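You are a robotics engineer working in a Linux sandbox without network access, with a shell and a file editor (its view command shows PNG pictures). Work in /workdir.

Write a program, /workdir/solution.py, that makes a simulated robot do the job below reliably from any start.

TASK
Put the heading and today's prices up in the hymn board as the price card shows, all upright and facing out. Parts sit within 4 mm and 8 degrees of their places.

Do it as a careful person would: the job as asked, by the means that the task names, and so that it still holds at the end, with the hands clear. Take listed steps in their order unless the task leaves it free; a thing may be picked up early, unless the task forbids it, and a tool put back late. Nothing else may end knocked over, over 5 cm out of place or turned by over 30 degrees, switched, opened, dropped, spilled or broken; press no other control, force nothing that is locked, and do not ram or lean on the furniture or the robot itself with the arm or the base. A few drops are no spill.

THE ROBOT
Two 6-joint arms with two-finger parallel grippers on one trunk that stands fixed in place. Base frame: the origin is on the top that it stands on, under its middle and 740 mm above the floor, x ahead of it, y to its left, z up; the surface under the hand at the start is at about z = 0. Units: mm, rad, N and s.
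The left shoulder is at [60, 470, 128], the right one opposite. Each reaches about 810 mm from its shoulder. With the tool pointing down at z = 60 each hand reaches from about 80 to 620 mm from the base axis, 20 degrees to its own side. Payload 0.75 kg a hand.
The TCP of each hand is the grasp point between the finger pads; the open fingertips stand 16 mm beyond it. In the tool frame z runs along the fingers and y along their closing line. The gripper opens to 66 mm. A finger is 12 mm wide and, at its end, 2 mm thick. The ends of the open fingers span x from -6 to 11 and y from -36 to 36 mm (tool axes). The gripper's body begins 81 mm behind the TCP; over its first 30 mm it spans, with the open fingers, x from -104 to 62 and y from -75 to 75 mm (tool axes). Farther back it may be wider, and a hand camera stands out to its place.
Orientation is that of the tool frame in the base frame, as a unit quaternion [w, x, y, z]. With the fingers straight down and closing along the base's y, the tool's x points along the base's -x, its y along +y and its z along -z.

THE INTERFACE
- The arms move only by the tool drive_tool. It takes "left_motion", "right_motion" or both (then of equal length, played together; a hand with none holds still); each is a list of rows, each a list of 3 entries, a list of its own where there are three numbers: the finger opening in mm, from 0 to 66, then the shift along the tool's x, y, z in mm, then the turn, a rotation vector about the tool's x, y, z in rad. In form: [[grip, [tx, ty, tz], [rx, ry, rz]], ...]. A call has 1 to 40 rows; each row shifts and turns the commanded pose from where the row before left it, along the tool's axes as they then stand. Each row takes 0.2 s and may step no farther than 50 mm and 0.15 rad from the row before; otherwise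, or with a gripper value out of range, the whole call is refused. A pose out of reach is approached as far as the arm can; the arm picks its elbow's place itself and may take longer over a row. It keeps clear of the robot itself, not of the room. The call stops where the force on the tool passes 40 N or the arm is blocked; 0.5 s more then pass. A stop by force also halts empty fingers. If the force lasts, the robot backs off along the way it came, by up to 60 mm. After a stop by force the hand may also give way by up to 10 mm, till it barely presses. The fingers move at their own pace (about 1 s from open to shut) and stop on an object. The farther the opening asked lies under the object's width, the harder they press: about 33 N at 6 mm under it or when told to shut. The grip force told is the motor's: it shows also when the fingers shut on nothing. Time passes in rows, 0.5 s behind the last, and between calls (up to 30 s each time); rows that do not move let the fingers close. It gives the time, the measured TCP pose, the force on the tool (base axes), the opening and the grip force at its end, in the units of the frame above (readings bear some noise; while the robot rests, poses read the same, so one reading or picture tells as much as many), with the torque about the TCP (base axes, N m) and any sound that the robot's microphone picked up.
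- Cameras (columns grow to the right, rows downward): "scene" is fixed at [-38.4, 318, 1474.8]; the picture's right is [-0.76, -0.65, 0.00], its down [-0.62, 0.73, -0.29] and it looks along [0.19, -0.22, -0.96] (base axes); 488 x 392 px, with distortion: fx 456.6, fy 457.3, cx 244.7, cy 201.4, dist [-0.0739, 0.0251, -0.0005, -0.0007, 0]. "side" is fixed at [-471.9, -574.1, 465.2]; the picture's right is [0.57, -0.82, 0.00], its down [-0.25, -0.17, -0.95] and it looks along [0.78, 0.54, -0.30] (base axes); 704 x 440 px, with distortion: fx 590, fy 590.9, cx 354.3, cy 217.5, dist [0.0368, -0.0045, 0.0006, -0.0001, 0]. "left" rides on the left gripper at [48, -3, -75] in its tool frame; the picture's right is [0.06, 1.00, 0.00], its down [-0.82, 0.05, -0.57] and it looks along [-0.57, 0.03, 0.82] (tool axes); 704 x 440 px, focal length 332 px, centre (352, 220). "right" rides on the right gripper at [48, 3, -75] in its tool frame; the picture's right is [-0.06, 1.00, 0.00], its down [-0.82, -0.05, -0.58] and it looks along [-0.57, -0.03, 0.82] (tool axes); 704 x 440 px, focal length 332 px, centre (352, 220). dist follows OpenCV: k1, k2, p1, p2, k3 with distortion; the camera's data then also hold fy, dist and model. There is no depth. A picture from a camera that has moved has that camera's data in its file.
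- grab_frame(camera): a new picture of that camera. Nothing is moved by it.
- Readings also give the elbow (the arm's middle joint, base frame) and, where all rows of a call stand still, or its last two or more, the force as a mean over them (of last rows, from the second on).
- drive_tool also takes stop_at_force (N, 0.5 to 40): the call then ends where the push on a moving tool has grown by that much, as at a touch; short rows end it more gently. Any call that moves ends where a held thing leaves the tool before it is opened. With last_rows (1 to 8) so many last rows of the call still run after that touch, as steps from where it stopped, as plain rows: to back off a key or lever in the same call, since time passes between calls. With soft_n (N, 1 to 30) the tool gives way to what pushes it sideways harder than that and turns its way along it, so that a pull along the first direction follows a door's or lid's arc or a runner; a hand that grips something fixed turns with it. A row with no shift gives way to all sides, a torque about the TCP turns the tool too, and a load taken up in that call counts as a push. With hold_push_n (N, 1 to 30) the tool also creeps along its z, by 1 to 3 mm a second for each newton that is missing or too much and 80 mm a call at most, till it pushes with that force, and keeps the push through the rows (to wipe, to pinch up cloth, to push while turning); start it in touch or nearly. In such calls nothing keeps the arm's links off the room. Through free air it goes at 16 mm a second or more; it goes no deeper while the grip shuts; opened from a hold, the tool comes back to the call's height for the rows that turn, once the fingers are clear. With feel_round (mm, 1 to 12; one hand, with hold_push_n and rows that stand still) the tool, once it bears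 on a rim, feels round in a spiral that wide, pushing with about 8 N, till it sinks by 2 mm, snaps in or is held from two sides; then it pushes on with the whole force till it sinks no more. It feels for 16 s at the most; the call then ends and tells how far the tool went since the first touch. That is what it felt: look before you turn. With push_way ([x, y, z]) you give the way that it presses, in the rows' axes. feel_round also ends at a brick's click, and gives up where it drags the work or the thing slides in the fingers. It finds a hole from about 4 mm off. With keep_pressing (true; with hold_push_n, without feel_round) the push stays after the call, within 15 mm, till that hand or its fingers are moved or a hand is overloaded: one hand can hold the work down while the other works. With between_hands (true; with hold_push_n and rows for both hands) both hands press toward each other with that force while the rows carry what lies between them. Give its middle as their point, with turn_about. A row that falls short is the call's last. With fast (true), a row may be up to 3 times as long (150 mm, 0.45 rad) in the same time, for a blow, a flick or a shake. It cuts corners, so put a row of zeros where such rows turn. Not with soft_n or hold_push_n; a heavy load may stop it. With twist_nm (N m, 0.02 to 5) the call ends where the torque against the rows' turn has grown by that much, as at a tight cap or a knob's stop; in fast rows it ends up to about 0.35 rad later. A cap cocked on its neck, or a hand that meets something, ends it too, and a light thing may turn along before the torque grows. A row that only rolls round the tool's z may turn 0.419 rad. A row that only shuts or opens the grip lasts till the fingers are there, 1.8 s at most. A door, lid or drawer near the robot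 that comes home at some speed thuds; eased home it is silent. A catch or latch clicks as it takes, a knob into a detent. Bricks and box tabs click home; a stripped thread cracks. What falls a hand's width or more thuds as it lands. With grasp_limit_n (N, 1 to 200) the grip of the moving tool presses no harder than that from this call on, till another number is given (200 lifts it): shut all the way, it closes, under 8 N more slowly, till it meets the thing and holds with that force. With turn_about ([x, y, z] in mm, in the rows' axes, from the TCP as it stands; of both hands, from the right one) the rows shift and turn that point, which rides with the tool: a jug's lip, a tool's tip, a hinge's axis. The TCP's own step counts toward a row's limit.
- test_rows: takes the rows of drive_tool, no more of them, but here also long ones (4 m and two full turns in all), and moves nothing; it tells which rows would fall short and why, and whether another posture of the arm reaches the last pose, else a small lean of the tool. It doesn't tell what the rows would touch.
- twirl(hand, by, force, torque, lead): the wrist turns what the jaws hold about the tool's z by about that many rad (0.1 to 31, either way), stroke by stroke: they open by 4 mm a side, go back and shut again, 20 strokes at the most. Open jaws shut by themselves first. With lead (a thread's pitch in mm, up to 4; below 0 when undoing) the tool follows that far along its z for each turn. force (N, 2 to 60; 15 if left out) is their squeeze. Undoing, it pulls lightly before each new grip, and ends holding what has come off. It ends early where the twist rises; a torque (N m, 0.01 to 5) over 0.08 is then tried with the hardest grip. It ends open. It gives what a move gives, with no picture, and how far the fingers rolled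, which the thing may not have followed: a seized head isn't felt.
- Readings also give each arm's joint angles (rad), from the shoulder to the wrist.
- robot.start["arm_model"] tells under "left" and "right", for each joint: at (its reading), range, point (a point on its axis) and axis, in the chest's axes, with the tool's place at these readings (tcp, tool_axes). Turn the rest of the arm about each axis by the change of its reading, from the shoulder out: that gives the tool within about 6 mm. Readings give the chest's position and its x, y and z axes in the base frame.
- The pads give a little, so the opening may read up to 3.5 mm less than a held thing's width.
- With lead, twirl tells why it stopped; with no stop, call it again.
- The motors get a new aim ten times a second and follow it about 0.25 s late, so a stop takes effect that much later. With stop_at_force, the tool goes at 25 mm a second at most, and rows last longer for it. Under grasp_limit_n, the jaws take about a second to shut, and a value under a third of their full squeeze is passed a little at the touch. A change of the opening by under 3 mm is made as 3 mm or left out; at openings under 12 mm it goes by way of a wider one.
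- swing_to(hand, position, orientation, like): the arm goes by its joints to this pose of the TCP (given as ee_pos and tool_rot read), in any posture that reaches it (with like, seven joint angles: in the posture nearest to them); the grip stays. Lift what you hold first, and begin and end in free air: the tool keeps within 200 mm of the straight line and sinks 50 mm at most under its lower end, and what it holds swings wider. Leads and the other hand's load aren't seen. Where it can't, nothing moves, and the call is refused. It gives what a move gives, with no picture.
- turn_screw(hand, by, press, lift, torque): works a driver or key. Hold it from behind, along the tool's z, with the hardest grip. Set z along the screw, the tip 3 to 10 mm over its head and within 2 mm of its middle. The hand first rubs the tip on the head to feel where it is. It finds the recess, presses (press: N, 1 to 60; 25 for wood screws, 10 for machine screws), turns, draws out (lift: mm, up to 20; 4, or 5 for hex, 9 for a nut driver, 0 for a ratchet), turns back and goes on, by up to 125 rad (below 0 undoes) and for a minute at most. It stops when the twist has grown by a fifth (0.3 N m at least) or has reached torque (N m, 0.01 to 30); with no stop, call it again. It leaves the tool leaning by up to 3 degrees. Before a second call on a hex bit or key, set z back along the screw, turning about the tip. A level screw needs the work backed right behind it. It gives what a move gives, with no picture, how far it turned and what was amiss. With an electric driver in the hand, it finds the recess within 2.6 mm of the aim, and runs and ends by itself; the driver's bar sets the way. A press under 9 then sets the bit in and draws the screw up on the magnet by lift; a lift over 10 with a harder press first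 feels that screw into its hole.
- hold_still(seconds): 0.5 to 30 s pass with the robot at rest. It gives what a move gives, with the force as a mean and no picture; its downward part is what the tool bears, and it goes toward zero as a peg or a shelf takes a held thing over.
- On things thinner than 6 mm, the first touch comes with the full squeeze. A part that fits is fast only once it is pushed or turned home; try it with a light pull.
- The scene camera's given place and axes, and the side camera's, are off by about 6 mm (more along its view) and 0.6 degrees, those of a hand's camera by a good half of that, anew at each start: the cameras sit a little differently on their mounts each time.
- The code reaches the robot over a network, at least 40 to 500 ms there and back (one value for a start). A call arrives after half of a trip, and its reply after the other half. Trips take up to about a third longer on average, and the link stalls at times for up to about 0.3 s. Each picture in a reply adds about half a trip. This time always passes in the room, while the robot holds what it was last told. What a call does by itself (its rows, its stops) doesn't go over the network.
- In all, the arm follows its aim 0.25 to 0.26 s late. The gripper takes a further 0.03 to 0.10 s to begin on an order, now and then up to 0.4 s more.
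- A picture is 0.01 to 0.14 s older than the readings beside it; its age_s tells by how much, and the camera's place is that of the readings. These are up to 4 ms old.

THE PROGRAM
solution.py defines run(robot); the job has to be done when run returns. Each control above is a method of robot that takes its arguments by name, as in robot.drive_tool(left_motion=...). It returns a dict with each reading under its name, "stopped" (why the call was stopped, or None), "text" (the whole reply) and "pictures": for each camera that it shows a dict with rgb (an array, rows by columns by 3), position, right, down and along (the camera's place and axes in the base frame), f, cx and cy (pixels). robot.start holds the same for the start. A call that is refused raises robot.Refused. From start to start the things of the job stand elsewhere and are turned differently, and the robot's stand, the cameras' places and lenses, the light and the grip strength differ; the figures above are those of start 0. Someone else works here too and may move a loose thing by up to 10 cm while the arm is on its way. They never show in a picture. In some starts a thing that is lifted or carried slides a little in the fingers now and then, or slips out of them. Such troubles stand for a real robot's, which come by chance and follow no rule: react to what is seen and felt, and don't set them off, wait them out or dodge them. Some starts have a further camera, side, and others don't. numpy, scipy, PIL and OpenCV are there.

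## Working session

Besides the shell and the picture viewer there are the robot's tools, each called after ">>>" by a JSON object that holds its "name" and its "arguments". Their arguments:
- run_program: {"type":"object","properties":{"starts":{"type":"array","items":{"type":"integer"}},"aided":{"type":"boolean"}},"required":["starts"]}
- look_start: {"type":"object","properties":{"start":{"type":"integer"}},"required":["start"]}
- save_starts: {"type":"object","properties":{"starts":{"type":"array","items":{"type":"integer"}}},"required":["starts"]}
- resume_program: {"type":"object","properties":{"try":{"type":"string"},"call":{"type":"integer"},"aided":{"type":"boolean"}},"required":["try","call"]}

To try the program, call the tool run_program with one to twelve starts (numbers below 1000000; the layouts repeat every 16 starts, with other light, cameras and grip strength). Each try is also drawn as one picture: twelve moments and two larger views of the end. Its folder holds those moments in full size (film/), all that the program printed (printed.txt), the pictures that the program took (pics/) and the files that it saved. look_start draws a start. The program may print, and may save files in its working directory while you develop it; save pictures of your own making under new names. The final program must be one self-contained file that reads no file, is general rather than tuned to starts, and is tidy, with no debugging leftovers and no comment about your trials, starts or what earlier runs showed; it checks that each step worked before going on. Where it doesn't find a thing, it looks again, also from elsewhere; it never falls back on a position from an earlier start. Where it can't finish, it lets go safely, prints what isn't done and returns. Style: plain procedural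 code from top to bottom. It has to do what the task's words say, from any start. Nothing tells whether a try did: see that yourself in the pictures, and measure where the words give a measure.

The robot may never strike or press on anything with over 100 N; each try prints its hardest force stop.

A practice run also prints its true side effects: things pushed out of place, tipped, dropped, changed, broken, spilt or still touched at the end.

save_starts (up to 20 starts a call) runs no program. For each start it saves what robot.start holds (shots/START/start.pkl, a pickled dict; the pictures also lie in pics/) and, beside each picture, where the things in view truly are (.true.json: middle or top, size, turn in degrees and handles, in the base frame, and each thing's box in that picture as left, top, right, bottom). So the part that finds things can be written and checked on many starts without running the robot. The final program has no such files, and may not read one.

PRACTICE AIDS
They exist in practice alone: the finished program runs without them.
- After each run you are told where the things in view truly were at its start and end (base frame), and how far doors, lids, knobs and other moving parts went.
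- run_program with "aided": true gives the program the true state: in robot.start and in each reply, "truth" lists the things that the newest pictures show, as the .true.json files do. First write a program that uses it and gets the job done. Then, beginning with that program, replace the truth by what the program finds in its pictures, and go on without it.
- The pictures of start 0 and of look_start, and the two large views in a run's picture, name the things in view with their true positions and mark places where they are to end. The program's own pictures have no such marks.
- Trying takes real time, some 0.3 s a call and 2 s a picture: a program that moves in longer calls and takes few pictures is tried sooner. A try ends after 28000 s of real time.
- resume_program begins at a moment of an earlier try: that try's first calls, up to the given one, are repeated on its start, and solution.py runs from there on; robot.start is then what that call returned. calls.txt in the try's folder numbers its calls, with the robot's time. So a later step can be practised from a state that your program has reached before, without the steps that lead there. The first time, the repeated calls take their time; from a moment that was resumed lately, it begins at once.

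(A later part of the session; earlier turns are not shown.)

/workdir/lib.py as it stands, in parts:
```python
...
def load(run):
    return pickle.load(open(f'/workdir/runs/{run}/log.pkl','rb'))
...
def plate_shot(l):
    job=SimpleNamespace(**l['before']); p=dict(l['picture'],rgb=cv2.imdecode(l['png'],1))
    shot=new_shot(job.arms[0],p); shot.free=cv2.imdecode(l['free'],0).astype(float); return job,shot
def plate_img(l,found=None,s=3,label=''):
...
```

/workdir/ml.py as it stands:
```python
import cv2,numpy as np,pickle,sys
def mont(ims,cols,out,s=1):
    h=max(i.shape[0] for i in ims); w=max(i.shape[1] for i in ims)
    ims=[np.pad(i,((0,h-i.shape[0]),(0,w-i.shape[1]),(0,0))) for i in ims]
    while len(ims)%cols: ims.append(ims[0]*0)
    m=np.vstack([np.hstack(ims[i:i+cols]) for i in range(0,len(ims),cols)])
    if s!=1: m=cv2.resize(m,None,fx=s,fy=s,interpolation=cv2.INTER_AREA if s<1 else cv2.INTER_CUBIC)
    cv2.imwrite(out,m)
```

```bash
cd /workdir && python rep.py 013
```

```text
## runs/013_start11
tile t0 c36: #17(0,-1,0°|e-0,2) C[v-0.0 z-6] D[v0.1 z-14/-14 F2] #20(0,1,-0°|e-0,2) #22(0,-3,-0°|e-0,3) NOT SEATED
tile t0 c71:
    PRINT pick: there is no way to it; looking again
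tile t0 c84: #31(-0,-0,-0°|e-0,3) C[v-0.0 z-6] D[v-0.3 z-14/-14 F-0] #34(0,0,0°|e0,2) #36(-0,-2,-0°|e0,2)
tile t15 c119: #42(-0,-1,0°|e0,3) C[v0.3 z-6] D[v-0.4 z-14/-14 F3] #45(0,1,0°|e-0,2) #47(1,-3,-0°|e-1,3)
tile t0 c150: #53(0,-1,2°|e-0,2) C[v0.2 z-7] D[v-0.3 z-14/-14 F-1] #56(0,1,0°|e0,2) #58(-1,-2,0°|e1,2)
tile t30 c182: #64(0,-0,0°|e0,2) C[v0.3 z-8] D[v-0.9 z-15/-14 F7] #67(0,1,0°|e1,2) #69(-1,-2,-0°|e1,2)
tile t20 c212: #75(0,-1,0°|e0,3) C[v-0.7 z-7] D[v-0.7 z-14/-14 F5] #78(-0,-0,0°|e0,2) #80(0,-2,-0°|e0,2)
slat t0 c256: #91(-2,-8,1°|e0,2) C[v-0.1 z-7] D[v-0.0 z-14/-14 F5] #94(-0,-0,-0°|e0,2) #96(-1,-3,-0°|e0,3)
slat t0 c285: #102(-2,-0,0°|e0,1) C[v-0.6 z-5] D[v-0.3 z-14/-13 F5] #105(-0,0,0°|e-0,2) #107(0,-2,-0°|e0,2)
slat t0 c317: #113(-0,-0,-0°|e1,2) C[v-0.8 z-7] D[v-0.6 z-14/-14 F9] #116(0,0,-0°|e0,2) #118(0,-2,0°|e1,2)
head t30 c348:
    track#119 left slat rack 0 False share 0.70 n 110 sur 1.2 at [ -0.7 100.  137.6] jump [0. 0. 0.] [0. 0. 0.]
 #125(2,-4,-1°|e1,2) C[v-0.8 z-6] D[v-0.2 z-14/-13 F2] #128(0,0,-0°|e0,2) #130(-1,-2,0°|e1,2)
    cpu 55.172503362
## runs/013_start12
tile t0 c36: #17(-1,-1,-2°|e1,2) C[v0.0 z-6] D[v0.0 z-14/-15 F3] #20(0,0,-1°|e1,3) #22(0,-3,-0°|e1,3) NOT SEATED
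tile t0 c68: #28(-1,-0,-0°|e2,2) C[v-0.3 z-6] D[v-1.3 z-14/-15 F6] #31(0,1,0°|e1,2) #33(-0,-2,-0°|e1,2)
tile t0 c101: #39(-0,-1,1°|e1,2) C[v-0.2 z-6] D[v-0.5 z-14/-14 F2] #42(0,0,0°|e1,3) #44(0,-2,-0°|e1,2)
tile t0 c132: #50(-0,-6,-1°|e1,2) C[v0.1 z-7] D[v0.5 z-15/-15 F7] #53(-0,1,-0°|e1,2) #55(-1,-2,0°|e1,2)
tile t10 c162: #61(-0,-2,0°|e-0,3) C[v0.3 z-6] D[v0.3 z-10/-10 F4] #64(-0,0,0°|e1,2) #66(0,-2,-0°|e0,2)
tile t0 c191: #72(-0,-1,-1°|e1,2) C[v0.1 z-8] D[v-0.0 z-14/-14 F8] #75(-0,0,-1°|e1,3) #77(-1,-2,-0°|e1,2)
slat t0 c234: #88(-1,-1,-0°|e1,3) C[v0.5 z-7] D[v-0.7 z-14/-13 F1] #91(-0,0,0°|e1,2) #93(0,-3,-0°|e1,3)
slat t0 c263: #99(-1,-1,-0°|e1,2) C[v0.2 z-6] D[v-0.5 z-14/-14 F4] #102(-0,-0,-0°|e0,2) #104(-1,-3,-0°|e1,3)
slat t5 c293: #110(0,-1,-0°|e1,2) C[v0.1 z-7] D[v0.2 z-14/-14 F8] #113(0,-0,-0°|e0,3) #115(1,-2,0°|e0,2)
head t45 c325: #121(-1,-1,-0°|e-0,2) C[v-0.1 z-5] D[v0.7 z-14/-14 F1] #124(-0,0,-0°|e-0,2) #126(-1,-3,-0°|e1,3)
    cpu 46.584307987
## runs/013_start13
tile t5 c36: #17(-0,-1,-1°|e0,3) C[v0.1 z-7] D[v0.0 z-14/-14 F2] #20(-0,-0,-0°|e0,3) #22(-0,-2,0°|e-0,2)
tile t0 c74: #28(-0,-1,1°|e-0,2) C[v0.1 z-6] D[v-0.1 z-14/-13 F2] #31(0,0,1°|e-0,3) #33(0,-2,-0°|e-0,2)
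tile t5 c106: #39(0,-0,1°|e0,2) C[v-0.4 z-7] D[v-0.4 z-14/-13 F0] #42(-0,0,1°|e0,2) #44(0,-2,-0°|e-0,2)
tile t0 c141: #50(-0,-1,0°|e-0,2) C[v-0.2 z-6] D[v-0.6 z-9/-8 F5] #53(1,-6,-1°|e-0,3) #55(-0,-3,0°|e-0,3)
tile t20 c175: #61(-1,-1,1°|e-0,3) C[v0.2 z-7] D[v-1.0 z-14/-14 F-1] #64(-0,0,1°|e-0,2) #66(1,-2,0°|e-1,2)
tile t5 c209: #72(-0,-0,0°|e-0,2) C[v-0.9 z-6] D[v-1.4 z-14/-14 F0] #75(-0,-0,-0°|e-0,2) #77(0,-3,0°|e-0,3)
slat t0 c261: #89(-1,-1,-0°|e-0,2) C[v0.3 z-6] D[v-0.3 z-14/-14 F5] #92(0,-0,-0°|e-0,3) #94(0,-2,-0°|e-0,2)
slat t0 c295: #100(-0,0,-0°|e-1,2) C[v0.3 z-8] D[v-0.6 z-14/-14 F4] #103(-0,0,-0°|e-0,2) #105(-1,-2,-0°|e0,2)
slat t0 c326: #111(-0,-0,-0°|e0,3) C[v-0.1 z-8] D[v0.6 z-14/-14 F5] #114(0,-0,-0°|e0,2) #116(-0,-3,0°|e-0,3)
head t30 c357: #122(-1,-8,-1°|e0,3) C[v-1.0 z-7] D[v-0.3 z-15/-14 F4] #125(0,0,0°|e0,2) #127(-1,-3,-0°|e0,3)
    cpu 47.870536818
## runs/013_start14
tile t0 c36: #17(-0,-0,-0°|e1,3) C[v-0.1 z-7] D[v0.1 z-15/-15 F0] #20(-0,0,-0°|e1,2) #22(-1,-2,-0°|e1,2)
tile t0 c72: #28F0.68(-2,-24,-1°|e0,2)
    PRINT place: the other hand's camera doesn't show it; looking again
 #34(-0,-1,1°|e1,3) C[v-0.5 z-6] D[v-0.2 z-14/-14 F2] #37(-0,0,1°|e1,3) #39(0,-2,-0°|e2,2)
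tile t0 c122: #46(0,-1,1°|e0,3) C[v-0.2 z-6] D[v0.0 z-15/-15 F3] #49(-0,1,-0°|e0,2) #51(1,-3,0°|e-0,3)
tile t0 c158: #57(0,-1,1°|e1,2) C[v0.2 z-7] D[v-0.8 z-14/-14 F7] #60(-0,0,-0°|e0,2) #62(0,-2,-0°|e0,2)
tile t0 c190: #68(0,-1,0°|e0,2) C[v-0.6 z-7] D[v0.2 z-14/-15 F7] #71(0,0,0°|e-0,2) #73(1,-2,0°|e-0,2)
tile t0 c223: #79(-0,-1,-1°|e-1,2) C[v0.2 z-8] D[v0.6 z-4/-3 F18] #82(-0,0,-0°|e-0,3) #85(0,-0,-0°|e-0,3) C[v0.4 z-7] D[v0.3 z-14/-14 F6] #88(0,0,0°|e-0,2) #90(-0,-2,0°|e-0,2)
slat t0 c284: #101(-1,-1,-0°|e1,2) C[v0.3 z-8] D[v0.5 z-15/-14 F3] #104(1,-1,-0°|e1,4) #106(0,-2,-0°|e0,2)
slat t0 c319: #112(0,-0,-0°|e0,2) C[v-0.1 z-6] D[v-0.5 z-14/-13 F2] #115(-0,0,0°|e0,2) #117(-0,-2,-0°|e0,2)
slat t0 c353: #123(-1,-1,0°|e0,2) C[v-0.3 z-7] D[v-0.5 z-15/-15 F2] #126(0,-0,-0°|e-0,3) #128(0,-3,0°|e-0,3)
head t35 c386: #134(-1,-1,-0°|e-1,2) C[v-0.3 z-6] D[v-0.1 z-14/-13 F3] #137(0,-1,-0°|e-0,3) #139(-1,-3,0°|e-1,3)
    cpu 53.922267999
## runs/013_start3
tile t0 c36: #17(-0,-1,-1°|e1,3) C[v0.1 z-6] D[v0.8 z-12/-12 F5] #20(0,0,-1°|e0,3) #22(-0,-3,0°|e1,3)
tile t0 c65: #28(-0,-1,0°|e1,3) C[v-0.1 z-7] D[v0.7 z-12/-12 F5] #31(0,0,-0°|e0,3) #33(-0,-2,0°|e1,2)
tile t20 c96: #39(0,-0,1°|e1,2) C[v0.2 z-7] D[v-0.7 z-15/-15 F4] #42(0,0,1°|e0,2) #44(0,-2,-0°|e1,2)
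tile t0 c131: #50(0,-0,1°|e0,2) C[v-0.4 z-7] D[v-0.1 z-14/-14 F3] #53(-0,0,0°|e0,3) #56(0,0,0°|e1,3) C[v0.6 z-7] D[v0.0 z-14/-14 F6] #59(0,0,0°|e1,3) #61(0,-2,-0°|e1,2)
tile t30 c177: #67(-0,-1,0°|e0,2) C[v-0.2 z-8] D[v0.4 z-15/-15 F10] #70(0,0,0°|e1,2) #72(1,-3,-0°|e0,3)
tile t20 c210: #78(0,-1,0°|e1,2) C[v0.4 z-7] D[v0.5 z-9/-9 F4] #81(0,0,-0°|e1,3) #84(-0,-0,0°|e1,2) C[v0.5 z-6] D[v0.3 z-14/-14 F4] #87(-0,-0,-0°|e1,3) #89(0,-2,-0°|e1,2)
slat t0 c274: #100(-0,-1,-0°|e1,3) C[v-0.4 z-6] D[v0.1 z-15/-15 F4] #103(-0,1,-0°|e0,2) #105(-1,-3,-0°|e1,3)
slat t0 c303: #111(-1,-1,0°|e0,3) C[v-0.1 z-7] D[v-0.4 z-15/-14 F4] #114(-0,0,0°|e1,2) #116(0,-2,-0°|e-0,2)
slat t0 c334: #122(-1,-0,-0°|e1,2) C[v0.1 z-3] D[v-0.3 z-14/-14 F5] #125(0,0,0°|e1,3) #127(0,-2,-0°|e0,2)
head t35 c364:
    track#128 left slat rack 0 False share 0.55 n 107 sur 1.3 at [ -0.4 100.5 137.2] jump [0. 0. 0.] [0. 0. 0.]
    track#130 left slat rack 0 False share 0.65 n 70 sur 1.0 at [ -0.  100.5  76.6] jump [0. 0. 0.] [0. 0. 0.]
 #134(0,-1,-0°|e0,3) C[v-0.2 z-5] D[v-0.7 z-12/-11 F3] #137(-0,1,-0°|e0,3) #139(-1,-2,-0°|e0,2)
    cpu 46.251456283
## runs/013_start5
tile t10 c36: #17(-1,-1,-1°|e-0,3) C[v-0.6 z-5] D[v-0.7 z-13/-12 F2] #20(0,0,-1°|e-0,3) #22(-0,-3,-0°|e-0,3)
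tile t0 c72: #28(-1,-1,1°|e-0,3) C[v-0.8 z-7] D[v-0.5 z-14/-13 F2] #31(1,0,1°|e-0,3) #33(-0,-2,0°|e-0,2)
tile t20 c101: #39(0,-0,1°|e0,2) C[v0.1 z-2] D[v-0.6 z-14/-14 F-0] #42(-0,-0,1°|e-0,2) #44(0,-2,-0°|e0,2)
tile t0 c132: #50(0,-6,0°|e0,3) C[v0.1 z-6] D[v-0.1 z-14/-14 F3] #53(-0,0,0°|e0,3) #55(0,-2,-0°|e-0,2)
tile t25 c161: #61(-0,-1,0°|e-0,3) C[v0.2 z-6] D[v-0.1 z-15/-15 F6] #64(-0,0,0°|e0,2) #66(0,-2,0°|e0,2)
tile t15 c192: #72(-0,-1,-0°|e-0,2) C[v-0.6 z-6] D[v-0.8 z-14/-14 F5] #75(-0,-0,-0°|e-0,3) #77(0,-2,-0°|e-0,2)
slat t0 c236: #88(-1,-3,0°|e-0,3) C[v-0.6 z-6] D[v-0.9 z-15/-14 F6] #91(0,1,0°|e-1,2) #93(-2,-3,0°|e0,3) NOT SEATED
slat t0 c271: #99(-1,-0,-0°|e-0,2) C[v-0.4 z-7] D[v-0.1 z-14/-14 F5] #102(0,0,0°|e-1,2) #104(1,-2,-0°|e-1,2)
slat t0 c303: #110(0,-5,1°|e-1,3) C[v0.8 z-6] D[v0.7 z-14/-14 F7] #113(0,-0,1°|e-0,2) #115(0,-3,0°|e-0,3)
head t15 c332: #121(-1,-0,0°|e0,2) C[v0.3 z-6] D[v0.6 z-15/-15 F5] #124(1,-0,0°|e0,2) #126(-0,-3,0°|e0,3)
    cpu 48.276766324
```

```bash
cd /workdir && grep -A14 "call 71$" runs/013_start11/dev.txt | cut -c1-160 | head -20; grep -B8 -A2 "plate#28" runs/013_start14/dev.txt | cut -c1-170; python - <<'E'
from lib import *
L=load('013_start14'); ims=[]
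for k in (28,34):
    l=L[k]; job,shot=plate_shot(l); im=shot.picture['rgb'][:,:,::-1].copy(); im[...,0]=np.where(shot.free<.5,np.minimum(255,im[...,0].astype(int)+60),im[...,0])
    ims+=[im,cv2.resize(plate_img(l,l['expected'],s=4),(370,440))]
cv2.imwrite('v/m.png',np.vstack([np.hstack(ims[:2]),np.hstack(ims[2:])]))
E
```

```text
scene hymn board None 0.14 0.21 call 71
== PLATE tile [-60. -60.] -> [ 77. -75.  12.] tilt 0 call 71
    route False 1.2s
PRINT pick: there is no way to it; looking again
scene hymn board None 0.14 0.22 call 72
    drive left 18 miss mm [-0.7 -0.5  0.1] mrad [ 1.2  2.8 -2.3  1.4  1.   2.2] way [ 1 -1  1  1  1 -1] F [ 0.  -3.7  2.8] op 66.0 call 73
    drive right 26 miss mm [-0.7 -0.5 -0.8] mrad [ 3.  -4.4  6.3  0.3 -6.1  2.1] way [ 1 -1  1 -1  1  1] F [1.9 4.  3.3] op 66.0 call 75
    drive right 22 miss mm [-0.8 -1.4 -0.5] mrad [-1.1 -5.8  9.9  2.7 -2.8  3.6] way [-1  1 -1  1 -1 -1] F [-4.4 -6.3 -4.3] op 66.0 call 79
  track#23 right hymn board 60 True share 1.00 n 866 sur 0.2 at [ 86.3 -49.  271.9] jump [-0.3 -1.9  0.2] [-0.1  0.1  0.2]
    drive right 27 miss mm [-0.   1.3 -0.5] mrad [13.5 -0.7  2.8 -5.5 -8.3 14.2] way [-1 -1  1  1 -1 -1] F [-0.4  3.2  2.9] op 66.0 call 82
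  track#24 right number rack 60 True share 1.00 n 348 sur 0.6 at [ 83.2 -46.6 222.5] jump [-0.8 -0.6  1. ] [-0.   0.1  0.4]
== PLATE tile [-60. -60.] -> [ 77. -75.  12.] tilt 0 call 84
    drive right 16 miss mm [-0.3  0.7 -2.8] mrad [ 1.4 11.4 -1.1 -0.  -1.8  4.2] way [ 1  1 -1 -1 -1  1] F [-1.2 -3.9 -1.1] op 66.0 call 85
  track#25 right number rack 0 True share 0.86 n 144 sur 1.8 at [-59.3 -57.  117.7] jump [1.4 3.1 0.5] [-0.  -0.1 -0.1]
    drive right 3 miss mm [1.  1.  1.2] mrad [-2.7  2.6 -7.  -0.3  5.6 -1.4] way [ 1  1  1 -1 -1  1] F [-0.2 -0.3  2. ] op 27.8 call 88
    drive right 4 miss mm [-0.6  0.1  0.4] mrad [ 2.7 -0.8 -0.6 -0.9  1.9  2.1] way [ 1  1  1 -1 -1  1] F [0.9 0.1 1.5] op 27.8 call 89
  track#24 right number rack 0 True share 0.94 n 138 sur 1.3 at [ 0.3 60.1 56.6] jump [ 0.3  0.5 -0.2] [-0.1 -0.  -0.1]
    drive right 9 miss mm [ 0.1  1.4 -0.7] mrad [ 4.8  3.7 -1.7 -2.5 -2.7  2. ] way [ 1 -1 -1 -1  1  1] F [-0.2 -0.1 -4.7] op 4.8 call 81
    drive left 29 miss mm [-0.7  2.4  3.9] mrad [ 2.1 -9.8  3.1 -0.7  3.8  3.3] way [-1  1 -1  1  1 -1] F [-0.2 10.8 -5.5] op 65.9 call 83
  track#25 left hymn board 0 True share 1.00 n 923 sur 3.2 at [  29.4 -169.3  264.7] jump [ 0.  -1.5  4. ] [-0.4 -0.5 -0.7]
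    drive right 24 miss mm [ 2.1  0.4 -0.5] mrad [ -5.8   2.8  -2.1   2.3  -1.5 -11.2] way [ 1  1 -1  1 -1  1] F [-1.1 -6.7 -1. ] op 4.8 call 85
  track#26 right hymn board 0 True share 1.00 n 170 sur 2.7 at [ 77.6 -81.3 101.7] jump [ 1.  -0.4 -3.3] [-0.2 -0.3 -0.3]
    HELD number five tile true-est [0.1 1.  1.8] yaw 0 tilt 0
  track#27 left hymn board 0 True share 1.00 n 433 sur 1.2 at [  29.8 -168.7  265.1] jump [-0.1  0.1  0.1] [-0.  0. -0.]
  plate#28 False share 0.68 n 15 [ -1.8 -24. ] -1.3 number five tile true-est [0.1 1.  1.8] tilt 0/0.4
PRINT place: the other hand's camera doesn't show it; looking again
scene hymn board None 0.21 0.29 call 88
```

View /workdir/v/m.png

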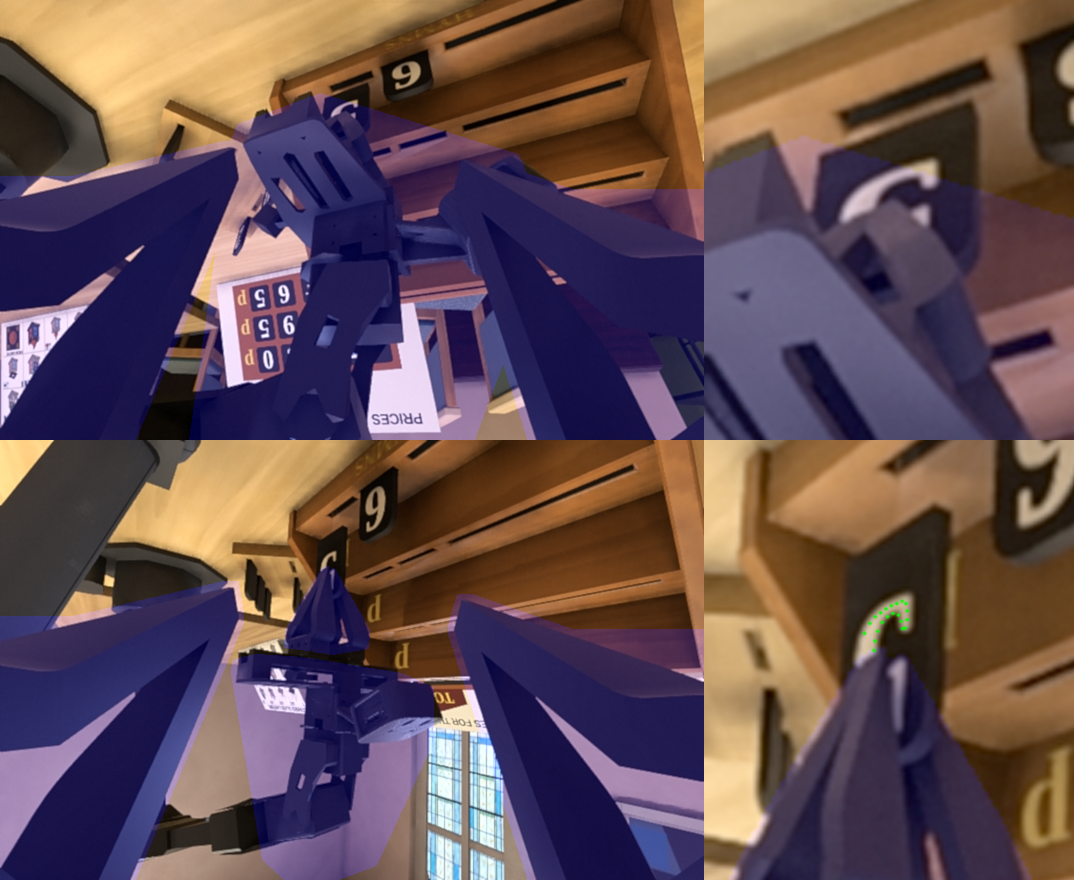

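```bash
cd /workdir && wc -l src/*.py dev.py && cat src/1_base.py src/2_motion.py
```

```text
  287 src/1_base.py
  225 src/2_motion.py
  415 src/3_vision.py
   53 src/4_reading.py
  131 src/5_survey.py
  218 src/6_task.py
  115 dev.py
 1444 total
"""Put the heading and the day's prices up in the hymn board, as the price card shows.

The scene camera tells roughly where the board, the two racks and the card stand. The hand
cameras then fit edge models of these things, and one Kalman filter keeps both their places
and the arms' joint errors. The card's words and digits are matched against the plates' faces,
and each plate is taken by its top edge, carried over and lowered into its slot.

A thing's own frame lies on the table: u to the right as seen from its front, v to its back,
z up. A plate's frame lies at the middle of its lower edge. Lengths are in mm.
"""
from contextlib import suppress
from types import SimpleNamespace

import cv2
import numpy as np
from scipy.ndimage import map_coordinates, maximum_filter
from scipy.optimize import linear_sum_assignment
from scipy.sparse.csgraph import dijkstra
from scipy.spatial import ConvexHull
from scipy.spatial.transform import Rotation

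# Plates, slots and furniture.
PLATE_SIZE = {"tile": (42.0, 64.0), "slat": (120.0, 64.0), "heading": (170.0, 88.0)}
TIP = {"tile": 10.0, "slat": 5.0, "heading": 4.0}
THICKNESS = 6.0
SLOT_DEPTH = 12.0
TREAD_Z = [24.0, 76.0, 128.0, 180.0]
TREAD_FRONT = [-88.85, -38.85, 11.15, 61.15]
SLOT_V = [-75.0, -25.0, 25.0, 75.0]
COLUMNS = [("slat", -72.0), ("tile", 25.0), ("tile", 77.0)]
CARD_LEAN = np.radians(30.0)
CARD_COLUMNS = [(-155.5, -0.5), (16.0, 66.4), (74.8, 125.2)]
CARD_ROWS = [(27.0, 76.6), (87.0, 136.6), (147.0, 196.6)]

# The robot.
JOINTS = [0, 1, 3, 4, 5, 6]
JOINT_ERRORS = [0.001, 0.02, 0.025, 0.04, 0.04, 0.08]
JOINT_DRIFT = [0.002, 0.002, 0.002, 0.004, 0.003, 0.004]
CAMERA_ERRORS = [0.006, 0.006, 0.006]
WIDE, AJAR = 66.0, 28.0
FINGER_OUTLINE = np.array([[14.7, 18.1, -20.0], [7.7, 1.5, 16.0], [7.7, 0.0, 16.0],
                           [-2.3, 0.0, 16.0], [-17.0, 4.0, -25.0]])


# ---------------------------------------------------------------- poses and solids

def rot(vector):
    return cv2.Rodrigues(np.array(vector, float))[0]


def turn_of(matrix):
    return Rotation.from_matrix(matrix).as_rotvec()


def pose(position=(0, 0, 0), turn=(0, 0, 0)):
    result = np.eye(4)
    result[:3, :3] = rot(turn)
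    result[:3, 3] = position
    return result


def pose_from(position, axes):
    result = np.eye(4)
    result[:3, :3] = Rotation.from_matrix(axes).as_matrix()
    result[:3, 3] = position
    return result


def inv(frame):
    result = np.eye(4)
    result[:3, :3] = frame[:3, :3].T
    result[:3, 3] = -frame[:3, :3].T @ frame[:3, 3]
    return result


def apply(frame, points):
    return np.asarray(points, float) @ frame[:3, :3].T + frame[:3, 3]


def difference(start, end):
    """The shift and the turn from one pose to another, in the first one's axes."""
    step = inv(start) @ end
    return np.r_[step[:3, 3], turn_of(step[:3, :3])]


def between(start, end, step):
    """Poses along the straight line, about step mm apart, without the first."""
    change = difference(start, end)
    count = int(max(np.linalg.norm(change[:3]), 250 * np.linalg.norm(change[3:])) / step) + 1
    return [start @ pose(change[:3] * k / count, change[3:] * k / count) for k in range(1, count + 1)]


def grid(*axes):
    return np.array(np.meshgrid(*axes, indexing="ij"), float).reshape(len(axes), -1).T


def solid(points):
    """The convex hull of points: its face planes, and its edges with the two faces at each."""
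    points = np.array(points, float)
    hull = ConvexHull(points)
    planes, face = np.unique(hull.equations.round(5) + 0.0, axis=0, return_inverse=True)
    face = face.ravel()
    edges = [[*np.delete(corners, k), face[i], face[other]]
             for i, corners in enumerate(hull.simplices)
             for k, other in enumerate(hull.neighbors[i]) if face[i] < face[other]]
    return SimpleNamespace(points=points, planes=planes, edges=np.array(edges))


def moved(body, frame):
    return SimpleNamespace(points=apply(frame, body.points), planes=body.planes @ inv(frame), edges=body.edges)


def first_hit(bodies, origin, rays):
    """For each ray, the multiple of it at which it first enters one of the solids."""
    nearest = np.full(len(rays), np.inf)
    for body in bodies:
        rate = rays @ body.planes[:, :3].T + 1e-12
        reach = -(body.planes @ np.r_[origin, 1]) / rate
        enter = np.where(rate < 0, reach, 0).max(1)
        leave = np.where(rate > 0, reach, np.inf).min(1)
        nearest = np.minimum(nearest, np.where(enter < leave, enter, np.inf))
    return nearest


def plate_solid(kind):
    width, height = PLATE_SIZE[kind]
    if kind == "heading":
        half = [(width / 2, 0), (width / 2, 52.8), (0, height)]
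    else:
        radius = 11.0
        half = [(width / 2, 0)] + [(width / 2 - radius * (1 - np.cos(a)), height - radius * (1 - np.sin(a)))
                                   for a in np.linspace(0, np.pi / 2, 5)]
    return solid(np.unique([(s * u, t * THICKNESS / 2, z) for u, z in half for s in (-1, 1) for t in (-1, 1)], axis=0))


PLATES = {kind: plate_solid(kind) for kind in PLATE_SIZE}


# ---------------------------------------------------------------- models of the things

def new_slot(kind, u, v, top, filled):
    return SimpleNamespace(kind=kind, frame=pose([u, v, top - SLOT_DEPTH]), filled=filled, writing=None)


def line(start, end, dark_side, signed=True, weight=1.0):
    """A straight edge. An unsigned one may be darker on either side."""
    return np.r_[start, end, dark_side, signed, weight].astype(float)


def rim_lines(slot):
    """The outline of a slot's dark lining, just under its bevel."""
    u, v, z = PLATE_SIZE[slot.kind][0] / 2 + 0.75, 3.6, SLOT_DEPTH - 1
    lines = []
    for s in (-1, 1):
        lines.append(line(*apply(slot.frame, [[-u, s * v, z], [u, s * v, z]]), [0, -s, 0]))
        lines.append(line(*apply(slot.frame, [[s * u, -2.4, z], [s * u, 2.4, z]]), [-s, 0, 0], weight=2.0))
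    return lines


def new_thing(name, index, slots, solids, lines):
    return SimpleNamespace(name=name, index=np.arange(index, index + 3), slots=slots, solids=solids, lines=lines,
                           scene_place=None)


def board_model(index):
    slots = [new_slot(kind, u, SLOT_V[row], TREAD_Z[row], False) for row in range(3) for kind, u in COLUMNS]
    slots.append(new_slot("heading", 0, SLOT_V[3], TREAD_Z[3], False))
    inner, outer, back = 145.0, 156.8, 88.8
    solids, lines = [], [rim for slot in slots for rim in rim_lines(slot)]
    for front, rear, z in zip(TREAD_FRONT, TREAD_FRONT[1:] + [back], TREAD_Z):
        solids.append(solid(grid([-inner, inner], [front + 0.5, back - 0.5], [0, z - 1.6])))
        lines.append(line([-inner, front, z], [inner, front, z], [0, 1, 1], False, 0.6))
        lines += [line([s * inner, front + 2, z], [s * inner, rear - 2, z], [s, 0, 0], False, 0.6) for s in (-1, 1)]
    lines.append(line([-inner, back, TREAD_Z[3]], [inner, back, TREAD_Z[3]], [0, -1, -1], False, 0.6))
    cheek = [(-92, 0), (-92, 33.5), (78, 219.2), (93, 205), (93, 0)]
    for s in (-1, 1):
        solids.append(solid([(s * u, v, z) for u in (inner + 0.5, outer - 0.5) for v, z in cheek]))
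        lines += [line([s * u, -89, 38], [s * u, 76.6, 218.8], [-s, 0, 0], False, 0.3) for u in (inner, outer)]
    return new_thing("hymn board", index, slots, solids, lines)


def rack_model(name, index, size, slots):
    base = solid(grid([-size[0] / 2, size[0] / 2], [-size[1] / 2, size[1] / 2], [0, 16.4]))
    corners = np.array([[-1, -1], [1, -1], [1, 1], [-1, 1], [-1, -1]]) * size / 2
    lines = [line([*a, 18], [*b, 18], [*(a + b), 0], False, 0.05) for a, b in zip(corners, corners[1:])]
    return new_thing(name, index, [new_slot(kind, u, v, 18.0, True) for kind, u, v in slots], [base], lines)


def on_card(u, s):
    """The point of the card's face that lies s up its slope."""
    return np.stack(np.broadcast_arrays(u, np.sin(CARD_LEAN) * s, np.cos(CARD_LEAN) * s), -1)


def card_model(index):
    lines = []
    for left, right in CARD_COLUMNS:
        for low, high in CARD_ROWS:
            lines += [line(on_card(left + 6, s), on_card(right - 6, s), on_card(0, way), weight=0.05)
                      for s, way in ((low, 1), (high, -1))]
            lines += [line(on_card(u, low + 6), on_card(u, high - 6), [way, 0, 0], weight=0.05)
                      for u, way in ((left, 1), (right, -1))]
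    body = solid([(u, v, z) for u in (-210, 210) for v, z in ((2, 0), (195, 0), (155, 265))])
    return new_thing("price card", index, [], [body], lines)


def plates_in(thing, but=None):
    return [moved(PLATES[slot.kind], slot.frame) for slot in thing.slots if slot.filled and slot is not but]


def thing_pose(thing, state):
    x, y, yaw = state[thing.index]
    return pose([x, y, 0], [0, 0, yaw])


# ---------------------------------------------------------------- kinematics

def new_arm(start, hand):
    model, chest = start["arm_model"][hand], np.array(start["chest position"])
    axes = np.array(model["axis"])[JOINTS]
    arm = SimpleNamespace(
        hand=hand, side=1 if hand == "left" else -1,
        zero=np.array(model["at"])[JOINTS], axes=axes / np.linalg.norm(axes, axis=1)[:, None],
        points=np.array(model["point"])[JOINTS] + chest, limits=np.array(model["range"])[JOINTS],
        tool=pose_from(model["tcp"] + chest, np.array(model["tool_axes"]).T),
        grip=WIDE, way=np.zeros(6), bias=np.zeros((3, 6)), held=None, in_hand=None, seen=set(),
        state=np.zeros(21), covariance=np.diag(np.r_[JOINT_ERRORS, CAMERA_ERRORS, np.ones(12)] ** 2))
    take_readings(arm, start)
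    arm.command = arm.read.copy()
    arm.lens = arm.eye = inv(arm.read) @ camera_pose(start["pictures"][hand])
    return arm


def take_readings(arm, reply):
    w, x, y, z = reply[arm.hand + "_tool_rot"]
    arm.read = pose(reply[arm.hand + "_ee_pos"], Rotation.from_quat([x, y, z, w]).as_rotvec())
    arm.joints = inverse(arm, arm.read, np.array(reply[arm.hand + "_joint angles"])[JOINTS])[0]
    arm.opening = reply[arm.hand + "_opening"]


def links(arm, joints):
    """The tool's pose, and the axis and a point of each joint."""
    turn, shift = np.eye(3), np.zeros(3)
    axes, points = np.empty((6, 3)), np.empty((6, 3))
    for k, angle in enumerate(joints - arm.zero):
        axes[k], points[k] = turn @ arm.axes[k], turn @ arm.points[k] + shift
        turn = turn @ rot(arm.axes[k] * angle)
        shift = points[k] - turn @ arm.points[k]
    frame = np.eye(4)
    frame[:3, :3], frame[:3, 3] = turn, shift
    return frame @ arm.tool, axes, points


def forward(arm, joints):
    return links(arm, joints)[0]


def inverse(arm, target, seed=None):
    """Joint angles for a pose of the tool, and whether they reach it well within their range."""
    if seed is None:
        wrist = apply(target, [0, 0, -200]) - arm.points[0]
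        bearing, facing = np.arctan2(wrist[1], wrist[0]), np.arctan2(target[1, 0], target[0, 0])
        seed = [-arm.side * bearing, 0, 1.5, 0, 1.6, arm.side * ((facing - bearing) % (2 * np.pi) - np.pi)]
    joints = np.array(seed, float)
    for _ in range(30):
        tool, axes, points = links(arm, joints)
        error = np.r_[target[:3, 3] - tool[:3, 3], 200 * turn_of(target[:3, :3] @ tool[:3, :3].T)]
        if np.abs(error).max() < 0.01:
            low, high = arm.limits.T
            return joints, bool((joints > low + 0.15).all() and (joints < high - 0.1).all() and joints[4] > 0.25)
        rates = np.c_[np.cross(axes, tool[:3, 3] - points), 200 * axes].T
        step = np.linalg.solve(rates.T @ rates + 10 * np.eye(6), rates.T @ error)
        joints += step * min(1, 0.4 / np.abs(step).max())
    return joints, False


def tool_pose(arm):
    """Where the tool truly is, as far as the pictures have shown the joints' errors."""
    return forward(arm, arm.joints + arm.state[:6])


def joints_for(arm, target, seed=None):
    """The joint readings at which the tool truly has this pose."""
    error = arm.state[:6]
    joints, reached = inverse(arm, target, None if seed is None else seed + error)
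    return joints - error, reached




# ---------------------------------------------------------------- moving an arm

class Trouble(Exception):
    """A step didn't work."""


class NoView(Trouble):
    """None of the views asked for can be reached."""


class Dropped(Trouble):
    """The plate has left the fingers."""


def lag(arm, joints, way):
    """How far each joint's command has to lie beyond the joint to bring it there in that way."""
    reach = np.linalg.norm(forward(arm, joints)[:2, 3] - arm.points[0, :2]) - 380
    load = np.array([0, -13.2 - 0.062 * reach, -10.5, 0, -1.5, 0])
    friction = np.array([5.4, 10.1 + 0.013 * reach, 7.5, 2.7, 2.5, 5.5])
    return (load + way * friction) / 1000 + arm.bias[way.astype(int), np.arange(6)]


def joint_distance(change):
    """About how far a change of the joints moves the hand."""
    return np.linalg.norm(change * [500, 500, 450, 250, 250, 250], axis=-1)


def note_motion(job, reply):
    """Take over a move's readings, also of the resting arm, which creeps. The joints' errors drift with the way gone."""
    for arm in job.arms:
        before = arm.joints
        take_readings(arm, reply)
        way = np.linalg.norm(arm.joints - before)
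        arm.covariance[range(6), range(6)] += min(0.0006, way) ** 2 + np.square(JOINT_DRIFT) * way
        arm.force = np.array(reply[arm.hand + "_wrist_force"])


def swing(job, arm, joints):
    """Go to these joint angles through free air, which also tells where the command stands."""
    target = forward(arm, joints)
    x, y, z, w = Rotation.from_matrix(target[:3, :3]).as_quat().tolist()
    reply = job.robot.swing_to(hand=arm.hand, position=target[:3, 3].tolist(), orientation=[w, x, y, z],
                               like=np.insert(joints, 2, 0).tolist())
    note_motion(job, reply)
    arm.command, arm.way = target, np.zeros(6)


def send(job, arm, commands):
    """Play commanded poses as rows."""
    for first in range(0, len(commands), 40):
        rows = []
        for command in commands[first:first + 40]:
            step = difference(arm.command, command)
            rows.append([float(arm.grip), step[:3].tolist(), step[3:].tolist()])
            arm.command = command
        reply = job.robot.drive_tool(**{arm.hand + "_motion": rows})
        note_motion(job, reply)
        if reply["stopped"]:
            swing(job, arm, arm.joints + lag(arm, arm.joints, np.zeros(6)))
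        if arm.held and arm.opening < 1.5:
            arm.held = None
            raise Dropped("it slipped out of the fingers")
        if reply["stopped"]:
            raise Trouble(f"the {arm.hand} arm was stopped: {reply['stopped']}")


def drive(job, arm, path, free=True):
    """Follow a path of joint angles, making up for friction. In free air, learn from what is left."""
    commands, last = [arm.command], arm.joints
    for joints in path:
        moving = np.abs(joints - last) > 0.0007
        arm.way = np.where(moving, np.sign(joints - last), arm.way)
        last = np.where(moving, joints, last)
        commands += between(commands[-1], forward(arm, last + lag(arm, last, arm.way)), 36)
    send(job, arm, commands[1:] + commands[-1:])
    if free:
        arm.bias[arm.way.astype(int), np.arange(6)] += 0.6 * np.clip(last - arm.joints, -0.005, 0.005)
        arm.bias = np.clip(arm.bias, -0.012, 0.012)


def glide(job, arm, targets, step=10, free=True):
    """Take the tool along straight lines through these poses."""
    path, poses = [arm.joints], [tool_pose(arm)] + targets
    for start, end in zip(poses, poses[1:]):
        for target in between(start, end, step):
            joints, reached = joints_for(arm, target, path[-1])
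            if not reached:
                raise Trouble(f"the {arm.hand} arm can't reach")
            path.append(joints)
    drive(job, arm, path[1:], free)


def set_grip(job, arm, opening):
    arm.grip = opening
    send(job, arm, [arm.command])
    if abs(arm.opening - opening) > 3:
        send(job, arm, [arm.command] * 2)


# ---------------------------------------------------------------- keeping clear

def box_points(xs, ys, zs):
    """Points on the faces of a box, 12 mm apart at the most."""
    points = grid(*[np.linspace(low, high, int(np.ceil((high - low) / 12)) + 1) for low, high in (xs, ys, zs)])
    return points[((points == points.min(0)) | (points == points.max(0))).any(1)]


HAND_BODY = np.r_[box_points((-24, 24), (-75, 75), (-90, -78)), box_points((45, 66), (-10, 10), (-87, -65)),
                  box_points((-104, -55), (-22, 22), (-133, -97)), box_points((-36, 36), (-36, 36), (-240, -100))[::3]]
FINGER_BODY = np.array([(x, y, z) for back, front, outer, z in ((-2, 8, 2, 16), (-6, 10, 7, 4), (-11, 13, 13, -8),
                                                                (-17, 15, 18, -20), (-22, 22, 22, -32), (-28, 28, 25, -45),
                                                                (-28, 28, 25, -60))
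                        for x in (back, (back + front) / 2, front) for y in (0, outer / 2, outer)])
HAND_BOX = solid(np.r_[grid([-115, 75], [-85, 85], [-250, -70]), grid([-25, 25], [-55, 55], [25])])


def other_arm(job, arm):
    return job.arms[arm is job.arms[0]]


def hand_parts(opening):
    finger = FINGER_BODY + [0, opening / 2, 0]
    return [HAND_BODY, finger, finger * [1, -1, 1]]


def hand_points(opening, held=None, in_hand=None):
    """Points on the hand, and on the plate that it holds."""
    points = np.concatenate(hand_parts(opening))
    if held:
        width, height = PLATE_SIZE[held]
        plate = box_points((-width / 2, width / 2), (-THICKNESS / 2, THICKNESS / 2), (0, min(height, 64)))
        points = np.r_[points, apply(in_hand, plate)]
    return points


def obstacles(job, arm, but=None):
    """The face planes of all that stands about, and where each solid's planes begin.

    What the arm's own camera hasn't seen yet counts as larger.
    """
    other = other_arm(job, arm)
    planes = [body.planes for body in job.fixed] + [moved(HAND_BOX, tool_pose(other)).planes]
    for thing in job.things:
        if thing.scene_place is not None:
            doubt = [0, 0, 0, 0 if thing.name in arm.seen else 10]
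            planes += [moved(body, thing_pose(thing, arm.state)).planes - doubt
                       for body in thing.solids + plates_in(thing, but)]
    return np.concatenate(planes), np.cumsum([0] + [len(each) for each in planes[:-1]])


def clearance(room, points, tool):
    planes, firsts = room
    planes = (planes @ tool).astype(np.float32)
    return np.maximum.reduceat(planes[:, :3] @ points.T.astype(np.float32) + planes[:, 3:], firsts).min()


def carried_points(arm):
    return hand_points(max(arm.grip, arm.opening), arm.held, arm.in_hand)


def waypoints(job, arm, joints):
    """Joint angles that lead away from a pose: upward, to the board's front and towards the shoulder."""
    tool = forward(arm, joints)
    front = -thing_pose(job.board, arm.state)[:3, 1]
    inward = (arm.points[0] - tool[:3, 3]) * [1, 1, 0]
    inward /= np.linalg.norm(inward)
    shifts = [aside + [0, 0, up] for up in (0, 15, 35, 60, 100, 150, 210)
              for aside in (0 * front, 50 * front, 110 * front, 70 * inward, 140 * inward)]
    found = [inverse(arm, pose(shift) @ tool, joints) for shift in shifts[1:]]
    raised = [joints - [0, angle, 0, 0, 0, 0] for angle in (0.1, 0.25, 0.5)]
    return [each for each, reached in found if reached] + raised + [np.r_[joints[0], -0.2, 1.1, 0, 1.7, joints[5]]]


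def route(job, arm, target, margin):
    """The shortest clear way to a pose over some waypoints, as joint angles at its corners, or None."""
    goal, reached = joints_for(arm, target)
    if not reached:
        return None
    room, points = obstacles(job, arm), carried_points(arm)
    ends = [(end[:3, 3], margin + 2 - clearance(room, points, end)) for end in (tool_pose(arm), target)]

    def spare_room(joints):
        tool = forward(arm, joints + arm.state[:6])
        slack = max(0, *(max(0, lack) * (1 - np.linalg.norm(tool[:3, 3] - end) / 150) for end, lack in ends))
        return clearance(room, points, tool) - margin + slack

    def is_clear(a, b):
        gone, length = 0, joint_distance(b - a)
        while gone < length:
            spare = spare_room(a + (b - a) * gone / length)
            if spare < 0:
                return False
            gone += max(10, 0.8 * spare)
        return True

    nodes = [each for end in (arm.joints, goal) for each in waypoints(job, arm, end) if spare_room(each) > 0]
    nodes = np.array([arm.joints, goal] + nodes)
    cost, checked = joint_distance(nodes[:, None] - nodes) + 25, set()
    for _ in range(400):
        before = dijkstra(cost, indices=1, return_predecessors=True)[1]
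        if before[0] < 0:
            break
        way = [0]
        while way[-1] != 1:
            way.append(before[way[-1]])
        for a, b in zip(way, way[1:]):
            if (a, b) not in checked and not is_clear(nodes[a], nodes[b]):
                cost[a, b] = cost[b, a] = np.inf
                break
            checked.add((a, b))
        else:
            return nodes[way]
    return None


def travel(job, arm, target, margin=14):
    """Go to a pose through free air. False where there is no clear way."""
    way = route(job, arm, target, margin)
    if way is None:
        return False
    drive(job, arm, [joints for a, b in zip(way, way[1:])
                     for joints in np.linspace(a, b, int(joint_distance(b - a) / 30) + 2)[1:]])
    return True
```

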